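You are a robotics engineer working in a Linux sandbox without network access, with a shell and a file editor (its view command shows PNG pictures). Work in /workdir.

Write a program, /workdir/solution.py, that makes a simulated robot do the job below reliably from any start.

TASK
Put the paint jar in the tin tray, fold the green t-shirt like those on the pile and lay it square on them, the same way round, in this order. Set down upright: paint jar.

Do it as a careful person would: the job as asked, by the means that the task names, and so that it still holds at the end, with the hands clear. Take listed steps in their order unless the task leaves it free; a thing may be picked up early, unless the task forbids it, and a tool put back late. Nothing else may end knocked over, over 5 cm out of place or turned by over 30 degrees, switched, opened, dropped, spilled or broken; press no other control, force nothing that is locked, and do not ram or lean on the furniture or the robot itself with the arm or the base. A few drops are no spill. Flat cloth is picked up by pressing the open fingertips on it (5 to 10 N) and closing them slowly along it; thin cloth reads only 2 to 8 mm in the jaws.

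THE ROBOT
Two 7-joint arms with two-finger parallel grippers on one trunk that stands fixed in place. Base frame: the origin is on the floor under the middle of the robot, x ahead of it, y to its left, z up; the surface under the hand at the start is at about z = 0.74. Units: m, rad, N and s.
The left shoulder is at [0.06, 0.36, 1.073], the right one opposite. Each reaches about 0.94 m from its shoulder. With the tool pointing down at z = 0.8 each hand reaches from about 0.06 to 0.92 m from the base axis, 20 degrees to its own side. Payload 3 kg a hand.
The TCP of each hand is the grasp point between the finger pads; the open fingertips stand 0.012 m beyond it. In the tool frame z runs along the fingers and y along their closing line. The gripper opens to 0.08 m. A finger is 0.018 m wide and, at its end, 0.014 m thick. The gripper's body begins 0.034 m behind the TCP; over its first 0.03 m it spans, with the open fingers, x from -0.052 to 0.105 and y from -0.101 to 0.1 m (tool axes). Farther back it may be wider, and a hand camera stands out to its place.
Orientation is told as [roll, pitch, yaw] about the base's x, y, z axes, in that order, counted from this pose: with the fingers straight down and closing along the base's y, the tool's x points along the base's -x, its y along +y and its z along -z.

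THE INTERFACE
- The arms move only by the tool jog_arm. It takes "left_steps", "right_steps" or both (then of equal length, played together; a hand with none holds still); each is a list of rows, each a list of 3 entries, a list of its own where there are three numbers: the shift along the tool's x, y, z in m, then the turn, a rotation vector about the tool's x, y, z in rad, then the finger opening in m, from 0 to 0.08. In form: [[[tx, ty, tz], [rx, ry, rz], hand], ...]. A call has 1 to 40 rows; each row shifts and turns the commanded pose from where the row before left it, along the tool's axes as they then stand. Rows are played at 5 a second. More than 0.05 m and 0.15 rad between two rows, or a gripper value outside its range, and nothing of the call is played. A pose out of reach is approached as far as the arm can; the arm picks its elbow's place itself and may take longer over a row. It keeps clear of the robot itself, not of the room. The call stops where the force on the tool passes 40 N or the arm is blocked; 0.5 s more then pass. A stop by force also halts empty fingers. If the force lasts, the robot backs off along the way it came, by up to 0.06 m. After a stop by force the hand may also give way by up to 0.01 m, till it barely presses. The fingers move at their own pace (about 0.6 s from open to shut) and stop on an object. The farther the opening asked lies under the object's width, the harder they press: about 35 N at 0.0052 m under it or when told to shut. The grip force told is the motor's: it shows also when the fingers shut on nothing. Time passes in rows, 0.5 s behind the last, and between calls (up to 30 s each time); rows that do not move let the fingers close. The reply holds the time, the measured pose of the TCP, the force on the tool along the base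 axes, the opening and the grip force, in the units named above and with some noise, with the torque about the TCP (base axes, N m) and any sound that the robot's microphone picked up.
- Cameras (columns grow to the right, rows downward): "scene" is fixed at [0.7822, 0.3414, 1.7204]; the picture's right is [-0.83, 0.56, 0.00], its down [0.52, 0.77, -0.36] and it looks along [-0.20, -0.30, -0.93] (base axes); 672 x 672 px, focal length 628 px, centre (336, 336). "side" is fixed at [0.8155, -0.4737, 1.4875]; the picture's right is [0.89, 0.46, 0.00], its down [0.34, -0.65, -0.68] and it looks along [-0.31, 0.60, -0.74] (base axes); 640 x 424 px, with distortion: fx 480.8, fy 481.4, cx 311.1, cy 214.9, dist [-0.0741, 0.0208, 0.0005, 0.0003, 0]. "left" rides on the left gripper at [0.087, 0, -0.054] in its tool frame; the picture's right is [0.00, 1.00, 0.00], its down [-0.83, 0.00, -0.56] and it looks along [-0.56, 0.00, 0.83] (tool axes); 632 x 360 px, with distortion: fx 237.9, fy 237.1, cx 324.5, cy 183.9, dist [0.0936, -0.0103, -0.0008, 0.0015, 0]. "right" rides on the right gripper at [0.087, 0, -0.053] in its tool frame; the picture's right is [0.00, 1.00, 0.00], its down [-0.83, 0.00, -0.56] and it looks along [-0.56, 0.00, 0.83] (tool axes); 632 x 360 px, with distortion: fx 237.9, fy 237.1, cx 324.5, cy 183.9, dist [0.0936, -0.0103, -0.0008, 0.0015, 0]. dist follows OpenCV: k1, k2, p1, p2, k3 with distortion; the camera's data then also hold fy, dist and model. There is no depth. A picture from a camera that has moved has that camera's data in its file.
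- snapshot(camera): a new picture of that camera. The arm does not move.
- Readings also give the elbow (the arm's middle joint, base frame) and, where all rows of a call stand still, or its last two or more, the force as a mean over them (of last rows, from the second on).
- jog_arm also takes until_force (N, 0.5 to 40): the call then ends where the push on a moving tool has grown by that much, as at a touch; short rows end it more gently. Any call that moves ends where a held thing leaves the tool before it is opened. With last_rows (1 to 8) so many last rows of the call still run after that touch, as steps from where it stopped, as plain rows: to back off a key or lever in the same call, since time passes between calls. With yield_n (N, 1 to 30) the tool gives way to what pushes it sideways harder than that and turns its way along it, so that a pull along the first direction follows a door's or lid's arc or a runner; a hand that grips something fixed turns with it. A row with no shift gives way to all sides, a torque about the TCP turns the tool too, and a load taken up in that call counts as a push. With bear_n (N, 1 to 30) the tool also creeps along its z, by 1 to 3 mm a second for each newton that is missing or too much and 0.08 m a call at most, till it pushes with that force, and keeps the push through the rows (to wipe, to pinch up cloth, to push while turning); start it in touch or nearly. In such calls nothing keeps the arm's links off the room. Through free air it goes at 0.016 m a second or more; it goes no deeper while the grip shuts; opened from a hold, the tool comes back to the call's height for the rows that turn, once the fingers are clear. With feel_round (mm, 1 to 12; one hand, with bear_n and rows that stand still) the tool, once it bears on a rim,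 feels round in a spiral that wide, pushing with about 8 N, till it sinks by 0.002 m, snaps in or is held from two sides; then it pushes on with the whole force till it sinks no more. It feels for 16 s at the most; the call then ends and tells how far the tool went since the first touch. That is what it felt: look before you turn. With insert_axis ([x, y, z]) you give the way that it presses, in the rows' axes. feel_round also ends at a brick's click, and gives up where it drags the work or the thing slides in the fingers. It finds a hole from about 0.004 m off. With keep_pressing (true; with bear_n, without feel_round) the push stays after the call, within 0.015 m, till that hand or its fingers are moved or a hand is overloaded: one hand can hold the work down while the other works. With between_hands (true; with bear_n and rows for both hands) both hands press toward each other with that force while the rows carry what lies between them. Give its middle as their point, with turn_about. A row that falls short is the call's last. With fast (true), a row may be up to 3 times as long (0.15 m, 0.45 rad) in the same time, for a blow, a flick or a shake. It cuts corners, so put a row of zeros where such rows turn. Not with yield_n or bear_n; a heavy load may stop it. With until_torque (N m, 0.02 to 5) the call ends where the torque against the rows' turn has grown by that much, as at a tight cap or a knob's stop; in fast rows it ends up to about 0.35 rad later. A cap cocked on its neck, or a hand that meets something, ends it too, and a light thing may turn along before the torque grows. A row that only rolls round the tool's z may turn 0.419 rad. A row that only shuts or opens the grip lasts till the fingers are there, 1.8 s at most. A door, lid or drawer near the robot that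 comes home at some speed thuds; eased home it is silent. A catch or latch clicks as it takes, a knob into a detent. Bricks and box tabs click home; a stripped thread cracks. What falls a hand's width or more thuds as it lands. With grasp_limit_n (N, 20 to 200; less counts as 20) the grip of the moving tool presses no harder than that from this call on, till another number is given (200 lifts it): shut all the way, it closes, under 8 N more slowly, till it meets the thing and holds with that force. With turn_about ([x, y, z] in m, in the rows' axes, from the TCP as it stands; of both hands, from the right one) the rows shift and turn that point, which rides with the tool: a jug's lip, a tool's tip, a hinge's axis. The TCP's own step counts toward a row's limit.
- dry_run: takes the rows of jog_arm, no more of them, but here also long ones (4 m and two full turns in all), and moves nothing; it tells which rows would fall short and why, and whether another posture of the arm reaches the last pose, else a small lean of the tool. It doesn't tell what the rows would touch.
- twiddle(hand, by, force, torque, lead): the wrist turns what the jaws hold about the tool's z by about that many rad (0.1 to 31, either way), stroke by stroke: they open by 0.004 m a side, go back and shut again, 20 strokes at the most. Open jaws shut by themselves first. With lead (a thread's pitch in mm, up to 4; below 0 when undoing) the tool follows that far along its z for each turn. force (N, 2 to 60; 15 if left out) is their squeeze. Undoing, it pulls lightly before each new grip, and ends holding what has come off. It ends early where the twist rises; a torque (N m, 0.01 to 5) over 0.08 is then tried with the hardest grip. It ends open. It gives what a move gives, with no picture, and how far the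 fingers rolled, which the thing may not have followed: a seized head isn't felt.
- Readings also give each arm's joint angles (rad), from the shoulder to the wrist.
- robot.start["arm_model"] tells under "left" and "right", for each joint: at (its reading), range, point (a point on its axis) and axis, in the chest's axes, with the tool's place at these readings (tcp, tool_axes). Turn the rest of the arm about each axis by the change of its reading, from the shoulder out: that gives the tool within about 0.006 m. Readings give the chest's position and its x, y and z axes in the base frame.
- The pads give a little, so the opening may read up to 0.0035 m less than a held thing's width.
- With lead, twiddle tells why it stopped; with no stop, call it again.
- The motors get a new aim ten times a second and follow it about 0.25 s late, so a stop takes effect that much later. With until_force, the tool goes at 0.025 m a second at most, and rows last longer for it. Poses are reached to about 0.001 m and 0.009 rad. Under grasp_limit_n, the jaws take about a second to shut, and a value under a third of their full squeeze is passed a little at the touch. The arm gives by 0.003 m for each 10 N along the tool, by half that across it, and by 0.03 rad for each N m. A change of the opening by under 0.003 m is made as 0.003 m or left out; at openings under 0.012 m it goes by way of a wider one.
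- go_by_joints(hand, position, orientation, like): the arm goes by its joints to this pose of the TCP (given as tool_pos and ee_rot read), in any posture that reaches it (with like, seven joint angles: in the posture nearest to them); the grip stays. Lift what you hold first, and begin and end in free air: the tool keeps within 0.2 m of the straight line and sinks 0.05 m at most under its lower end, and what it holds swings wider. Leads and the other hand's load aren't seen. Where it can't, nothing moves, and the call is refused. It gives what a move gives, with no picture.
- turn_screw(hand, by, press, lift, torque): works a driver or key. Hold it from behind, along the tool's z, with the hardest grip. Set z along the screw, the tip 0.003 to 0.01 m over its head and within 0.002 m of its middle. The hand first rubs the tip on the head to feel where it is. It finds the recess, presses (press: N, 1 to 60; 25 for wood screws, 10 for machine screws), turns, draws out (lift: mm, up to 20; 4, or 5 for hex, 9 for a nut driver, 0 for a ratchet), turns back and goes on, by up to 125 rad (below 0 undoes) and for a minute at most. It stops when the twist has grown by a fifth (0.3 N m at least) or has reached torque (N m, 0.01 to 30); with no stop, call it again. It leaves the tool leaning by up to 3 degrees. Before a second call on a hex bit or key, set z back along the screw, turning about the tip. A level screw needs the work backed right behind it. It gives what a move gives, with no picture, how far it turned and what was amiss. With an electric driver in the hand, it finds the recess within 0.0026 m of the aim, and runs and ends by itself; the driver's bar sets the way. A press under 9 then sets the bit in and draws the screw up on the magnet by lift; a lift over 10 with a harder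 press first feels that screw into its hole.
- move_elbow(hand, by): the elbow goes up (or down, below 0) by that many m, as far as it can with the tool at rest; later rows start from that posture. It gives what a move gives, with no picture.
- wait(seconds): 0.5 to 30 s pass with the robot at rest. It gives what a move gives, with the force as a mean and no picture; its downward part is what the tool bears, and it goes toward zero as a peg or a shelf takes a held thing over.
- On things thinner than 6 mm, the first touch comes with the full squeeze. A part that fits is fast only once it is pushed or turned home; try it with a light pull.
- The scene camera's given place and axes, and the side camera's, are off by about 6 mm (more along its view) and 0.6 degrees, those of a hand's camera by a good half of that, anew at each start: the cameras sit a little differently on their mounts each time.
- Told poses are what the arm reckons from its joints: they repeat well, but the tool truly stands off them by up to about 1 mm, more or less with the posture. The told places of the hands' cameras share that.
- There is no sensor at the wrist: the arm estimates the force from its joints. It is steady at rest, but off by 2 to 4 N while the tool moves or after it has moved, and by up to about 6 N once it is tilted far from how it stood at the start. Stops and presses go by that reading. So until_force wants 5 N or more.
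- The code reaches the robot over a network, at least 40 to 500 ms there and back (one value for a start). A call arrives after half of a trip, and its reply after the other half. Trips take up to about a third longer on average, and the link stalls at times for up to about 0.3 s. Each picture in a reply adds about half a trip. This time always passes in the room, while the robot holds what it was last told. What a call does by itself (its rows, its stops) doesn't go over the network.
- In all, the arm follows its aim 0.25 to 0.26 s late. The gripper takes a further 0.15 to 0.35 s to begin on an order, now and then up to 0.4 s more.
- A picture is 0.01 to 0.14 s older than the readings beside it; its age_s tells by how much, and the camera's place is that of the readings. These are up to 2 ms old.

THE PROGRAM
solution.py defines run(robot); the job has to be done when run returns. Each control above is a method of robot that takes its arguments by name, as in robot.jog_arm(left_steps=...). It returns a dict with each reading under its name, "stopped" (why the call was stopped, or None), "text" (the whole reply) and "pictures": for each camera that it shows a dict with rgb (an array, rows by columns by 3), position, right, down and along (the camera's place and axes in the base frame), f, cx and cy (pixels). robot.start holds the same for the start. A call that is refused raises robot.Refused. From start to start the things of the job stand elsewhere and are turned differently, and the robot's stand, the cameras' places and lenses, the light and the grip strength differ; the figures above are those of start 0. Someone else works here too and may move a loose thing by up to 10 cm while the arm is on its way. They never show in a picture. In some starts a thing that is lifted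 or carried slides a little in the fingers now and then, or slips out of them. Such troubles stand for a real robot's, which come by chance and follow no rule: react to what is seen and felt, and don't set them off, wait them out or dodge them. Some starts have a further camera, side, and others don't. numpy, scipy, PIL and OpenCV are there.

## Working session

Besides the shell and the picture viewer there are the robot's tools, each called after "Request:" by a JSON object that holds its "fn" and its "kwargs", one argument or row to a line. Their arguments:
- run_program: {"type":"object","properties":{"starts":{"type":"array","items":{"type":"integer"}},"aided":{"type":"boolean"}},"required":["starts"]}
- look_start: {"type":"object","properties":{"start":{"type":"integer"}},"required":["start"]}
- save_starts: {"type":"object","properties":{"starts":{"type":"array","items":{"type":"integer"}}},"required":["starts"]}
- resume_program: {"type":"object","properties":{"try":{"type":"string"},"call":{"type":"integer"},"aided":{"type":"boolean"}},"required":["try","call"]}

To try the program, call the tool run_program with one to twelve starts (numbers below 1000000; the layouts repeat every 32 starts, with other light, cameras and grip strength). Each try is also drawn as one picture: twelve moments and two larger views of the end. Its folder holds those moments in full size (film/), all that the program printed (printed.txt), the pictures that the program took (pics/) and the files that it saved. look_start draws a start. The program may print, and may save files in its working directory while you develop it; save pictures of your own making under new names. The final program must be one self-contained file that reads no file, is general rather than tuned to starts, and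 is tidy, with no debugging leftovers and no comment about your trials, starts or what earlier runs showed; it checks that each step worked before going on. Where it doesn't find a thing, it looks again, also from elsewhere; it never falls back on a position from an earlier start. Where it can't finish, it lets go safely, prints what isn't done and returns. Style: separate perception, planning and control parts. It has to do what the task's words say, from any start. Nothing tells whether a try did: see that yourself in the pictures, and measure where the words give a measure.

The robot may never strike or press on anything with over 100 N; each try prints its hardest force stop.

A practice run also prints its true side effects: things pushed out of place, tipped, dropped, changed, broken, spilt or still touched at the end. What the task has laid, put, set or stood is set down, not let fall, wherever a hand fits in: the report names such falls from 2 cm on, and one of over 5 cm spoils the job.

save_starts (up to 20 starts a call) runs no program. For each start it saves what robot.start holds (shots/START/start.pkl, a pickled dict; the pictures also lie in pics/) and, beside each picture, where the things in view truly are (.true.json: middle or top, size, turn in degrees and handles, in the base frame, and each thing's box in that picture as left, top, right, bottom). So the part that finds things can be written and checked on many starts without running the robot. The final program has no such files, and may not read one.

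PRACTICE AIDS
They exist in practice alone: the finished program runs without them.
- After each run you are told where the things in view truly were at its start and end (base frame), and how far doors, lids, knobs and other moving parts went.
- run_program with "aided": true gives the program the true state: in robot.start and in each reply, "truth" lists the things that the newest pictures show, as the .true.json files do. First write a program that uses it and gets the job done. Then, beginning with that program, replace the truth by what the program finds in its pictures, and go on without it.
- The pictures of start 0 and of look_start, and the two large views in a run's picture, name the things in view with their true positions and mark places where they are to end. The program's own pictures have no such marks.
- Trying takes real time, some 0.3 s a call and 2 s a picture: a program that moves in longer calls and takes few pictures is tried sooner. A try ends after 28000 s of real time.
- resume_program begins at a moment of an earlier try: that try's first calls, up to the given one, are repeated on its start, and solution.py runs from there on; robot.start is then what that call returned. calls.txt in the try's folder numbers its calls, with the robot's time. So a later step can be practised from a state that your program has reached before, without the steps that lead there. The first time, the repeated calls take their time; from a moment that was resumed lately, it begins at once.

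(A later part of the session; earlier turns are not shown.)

Request:
{"fn": "run_program", "kwargs": {
  "starts": [0,1,2,3,7,13,16,17,22,25,26,29],
  "aided": true
}}

```text
start 0: the program crashed; ended at 85 s after 44 calls; force stops 0; side effects: tee is still touched; picture: runs/022_start0/film.png
truly, at the start (base frame, m): paint jar middle [0.762, 0.219, 0.764], turned -107.0 degrees; tin tray top [0.775, 0.363, 0.744], turned -75.0 degrees; green t-shirt middle [0.687, -0.167, 0.742], its own corners (two of the hem, then the upper outer ends) [[0.455, -0.332, 0.742], [0.456, 0.001, 0.742], [0.803, 0.085, 0.743], [0.801, -0.42, 0.743]], the middle of its top edge [0.89, -0.168, 0.742], 100% lying open; folded green t-shirt middle [0.506, 0.278, 0.771], turned -92.0 degrees; folded green t-shirt middle [0.504, 0.267, 0.75], turned -94.0 degrees; tin tray middle [0.775, 0.363, 0.75], turned -75.0 degrees
truly, at the end (base frame, m): paint jar middle [0.776, 0.363, 0.768], turned -107.0 degrees; tin tray top [0.775, 0.363, 0.744], turned -75.0 degrees; green t-shirt middle [0.518, 0.101, 0.89], its own corners (two of the hem, then the upper outer ends) [[0.624, 0.11, 0.77], [0.617, 0.121, 0.994], [0.544, 0.098, 0.867], [0.521, 0.018, 0.741]], the middle of its top edge [0.627, 0.123, 0.896], 12% lying open; folded green t-shirt middle [0.506, 0.278, 0.771], turned -92.0 degrees; folded green t-shirt middle [0.504, 0.267, 0.75], turned -94.0 degrees; tin tray middle [0.775, 0.363, 0.75], turned -75.0 degrees
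drawn 0.060 room 0.112 went 0.059 0.0 0.007
SHORT right 34.0 [ 0.7323 -0.1759  0.7633] [ 0.73401548 -0.17601366  0.768     ] [0.38, 0.911, -0.105, 1.497, -0.091, 0.787, 0.375]
{'rel': 'up'} pitch 0.00 strip 0.173 0.188 packet w 0.184 0.186 len 0.220 ['0.0042 0.0042', '0.0040 0.0040'] (0.155, [0.0043, 0.0043])
leans [1.15, 0.0] stretch 0.618 left hand would fall short: row 8, 9, 10 (row 8: the arm would meet the other arm; short by 0.008 m and 0.017 rad; another posture of the arm reaches the last pose)
right hand would fall short: row 3, 4, 5, 6, 7, 8, 9, 10 (row 3: joint 6 at its end (1 is at the shoulder); short by 0.165 m and 0.105 rad; another posture of the arm reaches the last pose)
SHORT left 84.0 [0.6077 0.0888 1.0022] [0.58353847 0.39236361 0.999     ] [0.23, 0.265, 0.246, 1.911, -0.079, 0.979, 0.485]
SHORT right 84.0 [0.4555 0.0648 0.997 ] [0.42316215 0.3876687  0.99160466] [-0.473, 0.625, 1.246, 2.569, -0.075, -0.567, 0.723]
SHORT left 84.8 [0.6057 0.1222 0.9985] [0.58353847 0.39236361 0.964     ] [0.194, 0.223, 0.23, 1.977, -0.07, 0.953, 0.424]
SHORT right 84.8 [0.4534 0.076  0.9976] [0.42316215 0.3876687  0.95660466] [-0.415, 0.607, 1.213, 2.548, -0.073, -0.572, 0.75]
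Traceback (most recent call last):
  File "solution.py", line 608, in run
    print(page3(c, H, P, ln, ev, EDGES[n % 32], **v))
          ~~~~~^^^^^^^^^^^^^^^^^^^^^^^^^^^^^^^^^^^^^
  File "solution.py", line 565, in page3
    c.through({h: [rows[h][0]] for h in H}); c.play({h: rows[h][1:] for h in H}); el.append(c.last["left_elbow"])
                                             ~~~~~~^^^^^^^^^^^^^^^^^^^^^^^^^^^^^
  File "solution.py", line 57, in play
    s.last = s.r.jog_arm(**{h + "_steps": v[i:i + 40] for h, v in rows.items()}, **kw)
             ~~~~~~~~~~~^^^^^^^^^^^^^^^^^^^^^^^^^^^^^^^^^^^^^^^^^^^^^^^^^^^^^^^^^^^^^^
Refused: row 1 steps farther than a row can; nothing moved

start 1: the program ran to its end; ended at 102 s after 53 calls; force stops 0; side effects: none; picture: runs/022_start1/film.png
truly, at the start (base frame, m): paint jar middle [0.612, 0.181, 0.764], turned -23.0 degrees; tin tray top [0.837, 0.258, 0.744], turned -104.0 degrees; green t-shirt middle [0.628, -0.182, 0.742], its own corners (two of the hem, then the upper outer ends) [[0.427, -0.384, 0.742], [0.372, -0.056, 0.742], [0.7, 0.086, 0.743], [0.783, -0.412, 0.743]], the middle of its top edge [0.828, -0.149, 0.742], 100% lying open; folded green t-shirt middle [0.538, 0.379, 0.771], turned -89.0 degrees; folded green t-shirt middle [0.537, 0.37, 0.75], turned -92.0 degrees; tin tray middle [0.837, 0.258, 0.75], turned -104.0 degrees
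truly, at the end (base frame, m): paint jar middle [0.836, 0.258, 0.768], turned -23.0 degrees; tin tray top [0.837, 0.258, 0.744], turned -104.0 degrees; green t-shirt middle [0.535, 0.4, 0.795], its own corners (two of the hem, then the upper outer ends) [[0.632, 0.445, 0.783], [0.62, 0.313, 0.79], [0.549, 0.383, 0.791], [0.556, 0.353, 0.782]], the middle of its top edge [0.651, 0.401, 0.782], 27% lying open; folded green t-shirt middle [0.538, 0.379, 0.771], turned -89.0 degrees; folded green t-shirt middle [0.537, 0.37, 0.75], turned -92.0 degrees
{'hend': 0.85, 'a2': (0.7, 0.9)} pitch 0.00 strip 0.194 0.196 packet w 0.194 0.194 len 0.239 ['0.0040 0.0040', '0.0038 0.0036'] (0.145, [0.0036, 0.0028])
leans [1.15, 0.8] stretch 0.714 every row is in reach
elbow y [0.22, 0.21, 0.37, 0.33]
([0.0062, 0.0054], [0.0058, 0.005])
[0.8173, 0.8171]

start 2: the program ran to its end; ended at 107 s after 53 calls; force stops 0; side effects: none; picture: runs/022_start2/film.png
truly, at the start (base frame, m): paint jar middle [0.718, 0.163, 0.764], turned 61.0 degrees; tin tray top [0.758, 0.363, 0.744], turned -104.0 degrees; green t-shirt middle [0.644, -0.183, 0.742], its own corners (two of the hem, then the upper outer ends) [[0.411, -0.347, 0.742], [0.414, -0.014, 0.742], [0.762, 0.068, 0.743], [0.756, -0.437, 0.743]], the middle of its top edge [0.847, -0.185, 0.742], 100% lying open; folded green t-shirt middle [0.522, 0.376, 0.771], turned -82.0 degrees; folded green t-shirt middle [0.524, 0.373, 0.75], turned -84.0 degrees; tin tray middle [0.758, 0.363, 0.75], turned -104.0 degrees
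truly, at the end (base frame, m): paint jar middle [0.758, 0.363, 0.768], turned 61.0 degrees; tin tray top [0.758, 0.363, 0.744], turned -104.0 degrees; green t-shirt middle [0.511, 0.368, 0.794], its own corners (two of the hem, then the upper outer ends) [[0.59, 0.445, 0.783], [0.607, 0.296, 0.785], [0.553, 0.342, 0.787], [0.541, 0.346, 0.783]], the middle of its top edge [0.625, 0.39, 0.783], 30% lying open; folded green t-shirt middle [0.522, 0.376, 0.771], turned -82.0 degrees; folded green t-shirt middle [0.524, 0.373, 0.75], turned -84.0 degrees; tin tray middle [0.758, 0.363, 0.75], turned -104.0 degrees
{'hend': 0.835, 'rel': 'up'} pitch 0.04 strip 0.185 0.185 packet w 0.184 0.183 len 0.218 ['0.0038 0.0038', '0.0038 0.0038'] (0.19, [0.0027, 0.003])
leans [1.15, 0.85] stretch 0.689 every row is in reach
elbow y [0.21, 0.21, 0.36, 0.36]
([0.0087, 0.0065], [0.0084, 0.0049])
[0.8239, 0.8238]

start 3: the program ran to its end; ended at 114 s after 53 calls; force stops 0; side effects: none; picture: runs/022_start3/film.png
truly, at the start (base frame, m): paint jar middle [0.785, 0.201, 0.764], turned 78.0 degrees; tin tray top [0.752, 0.381, 0.744], turned -112.0 degrees; green t-shirt middle [0.645, -0.192, 0.742], its own corners (two of the hem, then the upper outer ends) [[0.434, -0.384, 0.742], [0.396, -0.054, 0.742], [0.73, 0.071, 0.743], [0.788, -0.43, 0.743]], the middle of its top edge [0.846, -0.169, 0.742], 100% lying open; folded green t-shirt middle [0.518, 0.344, 0.771], turned -99.0 degrees; folded green t-shirt middle [0.514, 0.331, 0.75], turned -102.0 degrees; tin tray middle [0.752, 0.381, 0.75], turned -112.0 degrees
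truly, at the end (base frame, m): paint jar middle [0.752, 0.381, 0.768], turned 78.0 degrees; tin tray top [0.752, 0.381, 0.744], turned -112.0 degrees; green t-shirt middle [0.513, 0.341, 0.793], its own corners (two of the hem, then the upper outer ends) [[0.635, 0.382, 0.783], [0.591, 0.243, 0.788], [0.548, 0.373, 0.793], [0.517, 0.297, 0.783]], the middle of its top edge [0.621, 0.334, 0.794], 29% lying open; folded green t-shirt middle [0.518, 0.344, 0.771], turned -99.0 degrees; folded green t-shirt middle [0.514, 0.331, 0.75], turned -102.0 degrees; tin tray middle [0.752, 0.381, 0.75], turned -112.0 degrees
{'a2': (0.7, 0.8)} pitch 0.00 strip 0.187 0.190 packet w 0.187 0.188 len 0.222 ['0.0043 0.0042', '0.0041 0.0040'] (0.185, [0.0031, 0.0041])
leans [1.15, 0.25] stretch 0.695 left hand would fall short: row 7, 8 (row 7: the arm would meet the other arm; short by 0.009 m and 0.017 rad; another posture of the arm reaches the last pose)
right hand would fall short: row 3, 4, 5, 6, 7, 8, 9, 10 (row 3: joint 2, 7 at its end (1 is at the shoulder); short by 0.224 m and 0.192 rad; another posture of the arm reaches the last pose)
elbow y [0.2, 0.2, 0.37, 0.31]
SHORT left 95.9 [0.574  0.2089 0.9306] [0.5742 0.21   0.9606] [-0.215, 0.393, 0.747, 2.068, -0.949, 1.302, 0.895]
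SHORT right 95.9 [0.3961 0.0807 0.9267] [ 0.396  -0.0663  0.9752] [-1.014, -0.4, 2.018, 2.367, 1.15, 0.356, 0.206]
([0.0091, 0.0063], [0.0085, 0.0055])
[0.8174, 0.8202]

start 7: the program ran to its end; ended at 133 s after 59 calls; force stops 0; side effects: none; picture: runs/022_start7/film.png
truly, at the start (base frame, m): paint jar middle [0.613, 0.112, 0.764], turned 14.0 degrees; tin tray top [0.773, 0.364, 0.744], turned -80.0 degrees; green t-shirt middle [0.693, -0.156, 0.742], its own corners (two of the hem, then the upper outer ends) [[0.466, -0.328, 0.742], [0.458, 0.005, 0.742], [0.802, 0.099, 0.743], [0.814, -0.405, 0.743]], the middle of its top edge [0.896, -0.151, 0.742], 100% lying open; folded green t-shirt middle [0.51, 0.316, 0.771], turned -83.0 degrees; folded green t-shirt middle [0.512, 0.312, 0.75], turned -86.0 degrees; tin tray middle [0.773, 0.364, 0.75], turned -80.0 degrees
truly, at the end (base frame, m): paint jar middle [0.771, 0.365, 0.768], turned 14.0 degrees; tin tray top [0.773, 0.364, 0.744], turned -80.0 degrees; green t-shirt middle [0.504, 0.315, 0.794], its own corners (two of the hem, then the upper outer ends) [[0.602, 0.38, 0.783], [0.599, 0.242, 0.788], [0.531, 0.362, 0.796], [0.514, 0.269, 0.783]], the middle of its top edge [0.616, 0.337, 0.786], 29% lying open; folded green t-shirt middle [0.51, 0.316, 0.771], turned -83.0 degrees; folded green t-shirt middle [0.512, 0.312, 0.75], turned -86.0 degrees; tin tray middle [0.773, 0.364, 0.75], turned -80.0 degrees
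drawn 0.065 room 0.096 went 0.059 0.001 0.009
{'hend': 0.835, 'a2': (0.7, 0.8)} pitch 0.04 strip 0.190 0.196 packet w 0.191 0.194 len 0.235 ['0.0043 0.0043', '0.0039 0.0039'] (0.145, [0.0031, 0.0027])
leans [1.15, 0.15] stretch 0.632 every row is in reach
elbow y [0.21, 0.21, 0.37, 0.29]
([0.0051, 0.0031], [0.0051, 0.0031])
[0.8218, 0.8235]

start 13: the program crashed; ended at 69 s after 38 calls; force stops 0; side effects: tee is still touched; picture: runs/022_start13/film.png
truly, at the start (base frame, m): paint jar middle [0.626, 0.203, 0.764], turned -127.0 degrees; tin tray top [0.683, 0.376, 0.744], turned -113.0 degrees; green t-shirt middle [0.494, -0.108, 0.742], its own corners (two of the hem, then the upper outer ends) [[0.27, -0.284, 0.742], [0.256, 0.049, 0.742], [0.598, 0.149, 0.743], [0.619, -0.355, 0.743]], the middle of its top edge [0.697, -0.099, 0.742], 100% lying open; folded green t-shirt middle [0.427, 0.287, 0.771], turned -96.0 degrees; tin tray middle [0.683, 0.376, 0.75], turned -113.0 degrees; folded green t-shirt middle [0.424, 0.273, 0.75], turned -99.0 degrees
truly, at the end (base frame, m): paint jar middle [0.684, 0.375, 0.768], turned -127.0 degrees; tin tray top [0.683, 0.376, 0.744], turned -113.0 degrees; green t-shirt middle [0.501, 0.093, 0.881], its own corners (two of the hem, then the upper outer ends) [[0.596, 0.107, 0.76], [0.577, 0.106, 0.975], [0.543, 0.106, 0.937], [0.518, 0.072, 0.741]], the middle of its top edge [0.611, 0.115, 0.884], 10% lying open; folded green t-shirt middle [0.427, 0.287, 0.771], turned -96.0 degrees; folded green t-shirt middle [0.424, 0.273, 0.75], turned -99.0 degrees; tin tray middle [0.683, 0.376, 0.75], turned -113.0 degrees
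{} pitch 0.00 strip 0.187 0.193 packet w 0.194 0.192 len 0.233 ['0.0041 0.0038', '0.0038 0.0038'] (0.0, [0.0029, 0.0024])
leans [1.15, 0.0] stretch 0.602 right hand would fall short: row 5 (row 5: the arm would meet the other arm; short by 0.025 m and 0.0 rad; another posture of the arm reaches the last pose)
SHORT left 67.7 [0.5958 0.0785 1.0006] [0.52525597 0.39431735 0.999     ] [0.585, 0.243, -0.106, 1.941, 0.028, 0.963, 0.454]
SHORT right 67.7 [0.4293 0.0634 0.9979] [0.35201404 0.40218003 0.99160466] [-0.492, 0.553, 1.297, 2.628, -0.04, -0.569, 0.735]
SHORT left 68.6 [0.5874 0.1135 0.9962] [0.52525597 0.39431735 0.964     ] [0.557, 0.183, -0.124, 2.037, 0.024, 0.925, 0.4]
SHORT right 68.6 [0.4269 0.0682 0.9978] [0.35201404 0.40218003 0.95660466] [-0.463, 0.539, 1.272, 2.621, -0.063, -0.571, 0.773]
Traceback (most recent call last):
  File "solution.py", line 608, in run
    print(page3(c, H, P, ln, ev, EDGES[n % 32], **v))
          ~~~~~^^^^^^^^^^^^^^^^^^^^^^^^^^^^^^^^^^^^^
  File "solution.py", line 565, in page3
    c.through({h: [rows[h][0]] for h in H}); c.play({h: rows[h][1:] for h in H}); el.append(c.last["left_elbow"])
                                             ~~~~~~^^^^^^^^^^^^^^^^^^^^^^^^^^^^^
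  File "solution.py", line 57, in play
    s.last = s.r.jog_arm(**{h + "_steps": v[i:i + 40] for h, v in rows.items()}, **kw)
             ~~~~~~~~~~~^^^^^^^^^^^^^^^^^^^^^^^^^^^^^^^^^^^^^^^^^^^^^^^^^^^^^^^^^^^^^^
Refused: row 1 steps farther than a row can; nothing moved

start 16: the program crashed; ended at 88 s after 40 calls; force stops 0; side effects: tee is still touched; picture: runs/022_start16/film.png
truly, at the start (base frame, m): paint jar middle [0.647, 0.151, 0.764], turned 70.0 degrees; tin tray top [0.721, 0.323, 0.744], turned -54.0 degrees; green t-shirt middle [0.64, -0.186, 0.742], its own corners (two of the hem, then the upper outer ends) [[0.406, -0.349, 0.742], [0.412, -0.016, 0.742], [0.759, 0.064, 0.743], [0.75, -0.44, 0.743]], the middle of its top edge [0.843, -0.19, 0.742], 100% lying open; folded green t-shirt middle [0.472, 0.367, 0.771], turned -88.0 degrees; folded green t-shirt middle [0.472, 0.359, 0.75], turned -90.0 degrees; tin tray middle [0.721, 0.323, 0.75], turned -54.0 degrees
truly, at the end (base frame, m): paint jar middle [0.721, 0.324, 0.768], turned 66.0 degrees; tin tray top [0.721, 0.323, 0.744], turned -54.0 degrees; green t-shirt middle [0.464, 0.113, 0.867], its own corners (two of the hem, then the upper outer ends) [[0.595, 0.136, 0.768], [0.599, 0.13, 0.992], [0.431, 0.118, 0.831], [0.452, 0.09, 0.741]], the middle of its top edge [0.485, 0.158, 0.788], 13% lying open; tin tray middle [0.721, 0.323, 0.75], turned -54.0 degrees; folded green t-shirt middle [0.472, 0.367, 0.771], turned -88.0 degrees; folded green t-shirt middle [0.472, 0.359, 0.75], turned -90.0 degrees
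{'hend': 0.835} pitch 0.02 strip 0.189 0.193 packet w 0.191 0.189 len 0.226 ['0.0044 0.0044', '0.0042 0.0040'] (0.185, [0.0046, 0.0044])
leans [1.15, 0.75] stretch 0.676 left hand would fall short: row 8, 9, 10 (row 8: the arm would meet the other arm; short by 0.042 m and 0.087 rad; another posture of the arm reaches the last pose)
right hand would fall short: row 3, 4, 5, 6, 7, 8, 9, 10 (row 3: joint 2, 7 at its end (1 is at the shoulder); short by 0.214 m and 0.122 rad; another posture of the arm reaches the last pose)
SHORT left 83.8 [0.5887 0.1297 1.0043] [0.5476538  0.47852855 0.99578027] [0.143, 0.161, 0.276, 2.049, -0.047, 0.935, 0.449]
SHORT right 83.8 [0.431  0.0991 0.9978] [0.38171383 0.47062308 0.99160466] [-0.737, 1.726, 1.525, 2.37, -2.311, 0.724, 2.07]
STOP 87.2 stopped in row 1 (left hand): the arm was blocked (forearm on something outside); the comm [[0.588, 0.1288, 1.0047], [0.4304, 0.0991, 0.9978]]
Traceback (most recent call last):
  File "solution.py", line 608, in run
    print(page3(c, H, P, ln, ev, EDGES[n % 32], **v))
          ~~~~~^^^^^^^^^^^^^^^^^^^^^^^^^^^^^^^^^^^^^
  File "solution.py", line 565, in page3
    c.through({h: [rows[h][0]] for h in H}); c.play({h: rows[h][1:] for h in H}); el.append(c.last["left_elbow"])
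                                             ~~~~~~^^^^^^^^^^^^^^^^^^^^^^^^^^^^^
  File "solution.py", line 57, in play
    s.last = s.r.jog_arm(**{h + "_steps": v[i:i + 40] for h, v in rows.items()}, **kw)
             ~~~~~~~~~~~^^^^^^^^^^^^^^^^^^^^^^^^^^^^^^^^^^^^^^^^^^^^^^^^^^^^^^^^^^^^^^
Refused: row 1 steps farther than a row can; nothing moved

start 17: the program ran to its end; ended at 108 s after 53 calls; force stops 0; side effects: none; picture: runs/022_start17/film.png
truly, at the start (base frame, m): paint jar middle [0.619, 0.181, 0.764], turned 31.0 degrees; tin tray top [0.654, 0.335, 0.744], turned -89.0 degrees; green t-shirt middle [0.51, -0.17, 0.742], its own corners (two of the hem, then the upper outer ends) [[0.3, -0.363, 0.742], [0.26, -0.033, 0.742], [0.594, 0.094, 0.743], [0.654, -0.407, 0.743]], the middle of its top edge [0.711, -0.146, 0.742], 100% lying open; folded green t-shirt middle [0.418, 0.343, 0.771], turned -77.0 degrees; folded green t-shirt middle [0.42, 0.341, 0.75], turned -79.0 degrees; tin tray middle [0.654, 0.335, 0.75], turned -89.0 degrees
truly, at the end (base frame, m): paint jar middle [0.653, 0.334, 0.768], turned 30.0 degrees; tin tray top [0.654, 0.335, 0.744], turned -89.0 degrees; green t-shirt middle [0.423, 0.337, 0.794], its own corners (two of the hem, then the upper outer ends) [[0.503, 0.428, 0.783], [0.524, 0.266, 0.784], [0.458, 0.319, 0.791], [0.471, 0.327, 0.783]], the middle of its top edge [0.537, 0.352, 0.78], 29% lying open; folded green t-shirt middle [0.418, 0.343, 0.771], turned -77.0 degrees; folded green t-shirt middle [0.42, 0.341, 0.75], turned -79.0 degrees; tin tray middle [0.654, 0.335, 0.75], turned -89.0 degrees
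{'depth': 0.034, 'hend': 0.835, 'a2': (0.7, 0.8), 'rel': 'up'} pitch 0.00 strip 0.189 0.181 packet w 0.188 0.184 len 0.229 ['0.0038 0.0038', '0.0030 0.0030'] (0.01, [0.0035, 0.0024])
leans [1.15, 0.7] stretch 0.612 right hand would fall short: row 3 (row 3: joint 6 at its end (1 is at the shoulder); short by 0.035 m and 0.017 rad; another posture of the arm reaches the last pose)
elbow y [0.22, 0.21, 0.36, 0.32]
([0.0081, 0.0054], [0.0078, 0.0049])
[0.8223, 0.8232]

start 22: the program crashed; ended at 79 s after 38 calls; force stops 0; side effects: tee is still touched; picture: runs/022_start22/film.png
truly, at the start (base frame, m): paint jar middle [0.78, 0.175, 0.764], turned -163.0 degrees; tin tray top [0.663, 0.377, 0.744], turned -60.0 degrees; green t-shirt middle [0.55, -0.16, 0.742], its own corners (two of the hem, then the upper outer ends) [[0.294, -0.286, 0.742], [0.349, 0.043, 0.742], [0.705, 0.07, 0.743], [0.621, -0.428, 0.743]], the middle of its top edge [0.75, -0.194, 0.742], 100% lying open; folded green t-shirt middle [0.418, 0.286, 0.771], turned -95.0 degrees; folded green t-shirt middle [0.416, 0.273, 0.75], turned -97.0 degrees; tin tray middle [0.663, 0.377, 0.75], turned -60.0 degrees
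truly, at the end (base frame, m): paint jar middle [0.661, 0.378, 0.768], turned -164.0 degrees; tin tray top [0.663, 0.377, 0.744], turned -60.0 degrees; green t-shirt middle [0.527, -0.014, 0.887], its own corners (two of the hem, then the upper outer ends) [[0.617, -0.011, 0.761], [0.605, -0.003, 0.997], [0.561, -0.022, 0.87], [0.566, -0.083, 0.742]], the middle of its top edge [0.636, -0.007, 0.914], 12% lying open; folded green t-shirt middle [0.418, 0.286, 0.771], turned -95.0 degrees; folded green t-shirt middle [0.416, 0.273, 0.75], turned -97.0 degrees
{'depth': 0.034, 'a2': (0.7, 0.8)} pitch 0.00 strip 0.183 0.189 packet w 0.188 0.187 len 0.227 ['0.0040 0.0040', '0.0038 0.0038'] (0.085, [0.0034, 0.0029])
leans [1.15, 0.0] stretch 0.597 right hand would fall short: row 3, 4, 5, 6, 7, 8, 9, 10 (row 3: joint 6 at its end (1 is at the shoulder); short by 0.3 m and 0.209 rad; another posture of the arm reaches the last pose)
SHORT left 77.5 [ 0.6106 -0.0382  0.9919] [0.5083909  0.39553874 0.993     ] [0.424, 0.485, 0.243, 1.613, -0.129, 1.061, 0.555]
SHORT right 77.5 [ 0.4506 -0.0335  0.9902] [0.34101529 0.3998538  0.98560466] [-0.862, 0.499, 1.449, 2.787, -0.093, -0.572, 0.766]
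SHORT left 78.8 [ 0.6018 -0.0023  0.9885] [0.5083909  0.39553874 0.958     ] [0.379, 0.398, 0.237, 1.756, -0.106, 1.002, 0.517]
SHORT right 78.8 [ 0.4481 -0.0281  0.99  ] [0.34101529 0.3998538  0.95060466] [-0.833, 0.492, 1.44, 2.782, -0.077, -0.579, 0.77]
Traceback (most recent call last):
  File "solution.py", line 608, in run
    print(page3(c, H, P, ln, ev, EDGES[n % 32], **v))
          ~~~~~^^^^^^^^^^^^^^^^^^^^^^^^^^^^^^^^^^^^^
  File "solution.py", line 565, in page3
    c.through({h: [rows[h][0]] for h in H}); c.play({h: rows[h][1:] for h in H}); el.append(c.last["left_elbow"])
                                             ~~~~~~^^^^^^^^^^^^^^^^^^^^^^^^^^^^^
  File "solution.py", line 57, in play
    s.last = s.r.jog_arm(**{h + "_steps": v[i:i + 40] for h, v in rows.items()}, **kw)
             ~~~~~~~~~~~^^^^^^^^^^^^^^^^^^^^^^^^^^^^^^^^^^^^^^^^^^^^^^^^^^^^^^^^^^^^^^
Refused: row 1 steps farther than a row can; nothing moved

start 25: the program crashed; ended at 83 s after 38 calls; force stops 0; side effects: tee is still touched; picture: runs/022_start25/film.png
truly, at the start (base frame, m): paint jar middle [0.701, 0.183, 0.764], turned 18.0 degrees; tin tray top [0.723, 0.324, 0.744], turned -75.0 degrees; green t-shirt middle [0.511, -0.137, 0.742], its own corners (two of the hem, then the upper outer ends) [[0.273, -0.295, 0.742], [0.286, 0.038, 0.742], [0.636, 0.11, 0.743], [0.616, -0.394, 0.743]], the middle of its top edge [0.714, -0.145, 0.742], 100% lying open; folded green t-shirt middle [0.431, 0.298, 0.771], turned -86.0 degrees; folded green t-shirt middle [0.433, 0.292, 0.75], turned -88.0 degrees; tin tray middle [0.723, 0.324, 0.75], turned -75.0 degrees
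truly, at the end (base frame, m): paint jar middle [0.721, 0.325, 0.768], turned 18.0 degrees; tin tray top [0.723, 0.324, 0.744], turned -75.0 degrees; green t-shirt middle [0.489, 0.133, 0.891], its own corners (two of the hem, then the upper outer ends) [[0.588, 0.14, 0.776], [0.569, 0.148, 0.971], [0.51, 0.128, 0.936], [0.517, 0.127, 0.745]], the middle of its top edge [0.597, 0.168, 0.913], 12% lying open; folded green t-shirt middle [0.431, 0.298, 0.771], turned -86.0 degrees; folded green t-shirt middle [0.433, 0.292, 0.75], turned -88.0 degrees; tin tray middle [0.723, 0.324, 0.75], turned -75.0 degrees
{'rel': 'up', 'depth': 0.024, 'a0': 0.3} pitch 0.00 strip 0.176 0.188 packet w 0.185 0.185 len 0.234 ['0.0040 0.0040', '0.0040 0.0032'] (0.02, [0.0029, 0.0029])
leans [1.15, 0.0] stretch 0.594 every row is in reach
SHORT left 81.0 [0.5753 0.1298 1.0058] [0.51012535 0.42081869 1.003     ] [0.459, 0.119, -0.04, 2.094, 0.009, 0.929, 0.459]
SHORT right 81.0 [0.4138 0.0886 1.0022] [0.33715244 0.39840901 0.99560466] [-0.435, 0.604, 1.286, 2.601, -0.072, -0.572, 0.737]
SHORT left 82.3 [0.5679 0.1619 1.002 ] [0.51012535 0.42081869 0.968     ] [0.429, 0.072, -0.059, 2.168, 0.007, 0.902, 0.421]
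SHORT right 82.3 [0.4109 0.0963 1.0019] [0.33715244 0.39840901 0.96060466] [-0.405, 0.606, 1.276, 2.587, -0.061, -0.569, 0.737]
Traceback (most recent call last):
  File "solution.py", line 608, in run
    print(page3(c, H, P, ln, ev, EDGES[n % 32], **v))
          ~~~~~^^^^^^^^^^^^^^^^^^^^^^^^^^^^^^^^^^^^^
  File "solution.py", line 565, in page3
    c.through({h: [rows[h][0]] for h in H}); c.play({h: rows[h][1:] for h in H}); el.append(c.last["left_elbow"])
                                             ~~~~~~^^^^^^^^^^^^^^^^^^^^^^^^^^^^^
  File "solution.py", line 57, in play
    s.last = s.r.jog_arm(**{h + "_steps": v[i:i + 40] for h, v in rows.items()}, **kw)
             ~~~~~~~~~~~^^^^^^^^^^^^^^^^^^^^^^^^^^^^^^^^^^^^^^^^^^^^^^^^^^^^^^^^^^^^^^
Refused: row 1 steps farther than a row can; nothing moved

start 26: the program crashed; ended at 77 s after 38 calls; force stops 0; side effects: tee is still touched; picture: runs/022_start26/film.png
truly, at the start (base frame, m): paint jar middle [0.741, 0.125, 0.764], turned 115.0 degrees; tin tray top [0.786, 0.355, 0.744], turned -85.0 degrees; green t-shirt middle [0.622, -0.169, 0.742], its own corners (two of the hem, then the upper outer ends) [[0.374, -0.31, 0.742], [0.409, 0.021, 0.742], [0.763, 0.07, 0.743], [0.71, -0.432, 0.743]], the middle of its top edge [0.824, -0.19, 0.742], 100% lying open; folded green t-shirt middle [0.482, 0.374, 0.771], turned -99.0 degrees; folded green t-shirt middle [0.479, 0.36, 0.75], turned -101.0 degrees; tin tray middle [0.786, 0.355, 0.75], turned -85.0 degrees
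truly, at the end (base frame, m): paint jar middle [0.789, 0.356, 0.768], turned 115.0 degrees; tin tray top [0.786, 0.355, 0.744], turned -85.0 degrees; green t-shirt middle [0.495, 0.062, 0.86], its own corners (two of the hem, then the upper outer ends) [[0.621, 0.053, 0.745], [0.614, 0.08, 0.987], [0.446, 0.064, 0.85], [0.486, 0.018, 0.741]], the middle of its top edge [0.514, 0.103, 0.78], 17% lying open; folded green t-shirt middle [0.482, 0.374, 0.771], turned -99.0 degrees; folded green t-shirt middle [0.479, 0.36, 0.75], turned -101.0 degrees; tin tray middle [0.786, 0.355, 0.75], turned -85.0 degrees
{'depth': 0.024, 'a0': 0.3} pitch 0.04 strip 0.194 0.194 packet w 0.197 0.195 len 0.230 ['0.0037 0.0033', '0.0037 0.0037'] (0.16, [0.0033, 0.0041])
leans [1.15, 0.65] stretch 0.706 left hand would fall short: row 8, 9, 10 (row 8: the arm would meet the other arm; short by 0.03 m and 0.052 rad; another posture of the arm reaches the last pose)
right hand would fall short: row 3, 4, 5, 6, 7, 8, 9, 10 (row 3: joint 2, 7 at its end (1 is at the shoulder); short by 0.299 m and 0.192 rad; another posture of the arm reaches the last pose)
SHORT left 75.4 [0.6204 0.0443 1.004 ] [0.58163874 0.46932443 1.00055301] [0.316, 0.354, 0.222, 1.777, -0.094, 1.019, 0.461]
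SHORT right 75.4 [0.4582 0.0424 1.0009] [0.41314486 0.49294664 0.99560466] [-0.894, 1.724, 1.55, 2.463, -2.288, 0.824, 2.073]
SHORT left 76.5 [0.6172 0.0795 1.0011] [0.58163874 0.46932443 0.96555301] [0.298, 0.307, 0.197, 1.847, -0.133, 1.014, 0.442]
SHORT right 76.5 [0.4576 0.051  1.0001] [0.41314486 0.49294664 0.96060466] [-0.866, 1.724, 1.552, 2.445, -2.29, 0.826, 2.073]
Traceback (most recent call last):
  File "solution.py", line 608, in run
    print(page3(c, H, P, ln, ev, EDGES[n % 32], **v))
          ~~~~~^^^^^^^^^^^^^^^^^^^^^^^^^^^^^^^^^^^^^
  File "solution.py", line 565, in page3
    c.through({h: [rows[h][0]] for h in H}); c.play({h: rows[h][1:] for h in H}); el.append(c.last["left_elbow"])
                                             ~~~~~~^^^^^^^^^^^^^^^^^^^^^^^^^^^^^
  File "solution.py", line 57, in play
    s.last = s.r.jog_arm(**{h + "_steps": v[i:i + 40] for h, v in rows.items()}, **kw)
             ~~~~~~~~~~~^^^^^^^^^^^^^^^^^^^^^^^^^^^^^^^^^^^^^^^^^^^^^^^^^^^^^^^^^^^^^^
Refused: row 1 steps farther than a row can; nothing moved

start 29: the program ran to its end; ended at 132 s after 59 calls; force stops 0; side effects: none; picture: runs/022_start29/film.png
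truly, at the start (base frame, m): paint jar middle [0.724, 0.197, 0.764], turned -137.0 degrees; tin tray top [0.811, 0.34, 0.744], turned -79.0 degrees; green t-shirt middle [0.668, -0.168, 0.742], its own corners (two of the hem, then the upper outer ends) [[0.435, -0.333, 0.742], [0.438, 0.0, 0.742], [0.785, 0.083, 0.743], [0.781, -0.422, 0.743]], the middle of its top edge [0.871, -0.17, 0.742], 100% lying open; folded green t-shirt middle [0.568, 0.385, 0.771], turned -78.0 degrees; folded green t-shirt middle [0.57, 0.383, 0.75], turned -81.0 degrees; tin tray middle [0.811, 0.34, 0.75], turned -79.0 degrees
truly, at the end (base frame, m): paint jar middle [0.81, 0.34, 0.768], turned -137.0 degrees; tin tray top [0.811, 0.34, 0.744], turned -79.0 degrees; green t-shirt middle [0.499, 0.407, 0.791], its own corners (two of the hem, then the upper outer ends) [[0.65, 0.428, 0.783], [0.664, 0.388, 0.793], [0.513, 0.463, 0.803], [0.428, 0.31, 0.741]], the middle of its top edge [0.515, 0.496, 0.77], 32% lying open; folded green t-shirt middle [0.568, 0.385, 0.771], turned -78.0 degrees; folded green t-shirt middle [0.57, 0.383, 0.75], turned -81.0 degrees; tin tray middle [0.811, 0.34, 0.75], turned -79.0 degrees
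drawn 0.035 room 0.033 went 0.03 0.0 0.026
{'hend': 0.81, 'a2': (0.7, 0.7)} pitch 0.04 strip 0.181 0.186 packet w 0.184 0.187 len 0.228 ['0.0039 0.0039', '0.0031 0.0031'] (0.15, [0.0034, 0.0025])
leans [1.15, 0.95] stretch 0.706 every row is in reach
elbow y [0.21, 0.21, 0.34, 0.3]
([0.0028, 0.0025], [0.0028, 0.0022])
[0.8218, 0.8199]
```

```bash
cd /workdir; python3 vh.py 022 packet,s3,s5,pile,pile2 1,2,3,7,17,29; python3 -c "
import pickle,json
s=pickle.load(open('shots/0/start.pkl','rb')); print(json.dumps(s['arm_model'])[:2500])"
```

```text
{"left": {"at": [0.05899, -0.01257, 0.02723, 2.19336, 0.00017, 0.96133, 0.08727], "range": [[-2.86234, 2.86234], [-1.72788, 1.72788], [-2.86234, 2.86234], [0.10472, 3.03687], [-2.86234, 2.86234], [-0.57596, 3.12414], [-3.64774, 2.07694]], "point": [[0.06, 0.36, 0.0], [0.06, 0.36, 0.0], [0.056, 0.3602, 0.316], [0.1382, 0.3531, 0.317], [0.4989, 0.322, 0.1646], [0.4989, 0.322, 0.1646], [0.5865, 0.3144, 0.0576]], "axis": [[0.0, 0.0, -1.0], [0.059, 0.9983, 0.0], [0.0125, -0.0007, -0.9999], [0.0862, 0.9963, 0.0003], [-0.8166, 0.0704, 0.5729], [0.086, 0.9963, 0.0001], [0.0005, -0.0002, 1.0]], "slides": [false, false, false, false, false, false, false], "tcp": [0.5865, 0.3144, -0.0424], "tool_axes": [[-1.0, -0.0012, 0.0005], [-0.0012, 1.0, 0.0002], [-0.0005, 0.0002, -1.0]]}, "right": {"at": [0.25674, 0.29182, 0.07138, 1.67464, -0.02339, 1.1753, 0.33545], "range": [[-2.86234, 2.86234], [-1.72788, 1.72788], [-2.86234, 2.86234], [0.10472, 3.03687], [-2.86234, 2.86234], [-0.57596, 3.12414], [-3.64774, 2.07694]], "point": [[0.06, -0.36, 0.0], [0.06, -0.36, 0.0], [0.1479, -0.3369, 0.3026], [0.2227, -0.3112, 0.279], [0.5882, -0.1865, 0.2073], [0.5882, -0.1865, 0.2073], [0.6714, -0.1577, 0.1004]], "axis": [[0.0, 0.0, 1.0], [-0.254, 0.9672, 0.0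], [0.2783, 0.0731, 0.9577], [-0.3193, 0.9474, 0.0205], [0.8721, 0.3023, -0.3848], [-0.3279, 0.9447, -0.0011], [0.0009, -0.0009, -1.0]], "slides": [false, false, false, false, false, false, false], "tcp": [0.6715, -0.1578, 0.0004], "tool_axes": [[-1.0, 0.0013, -0.0009], [0.0013, 1.0, -0.0009], [0.0009, -0.0009, -1.0]]}}
```

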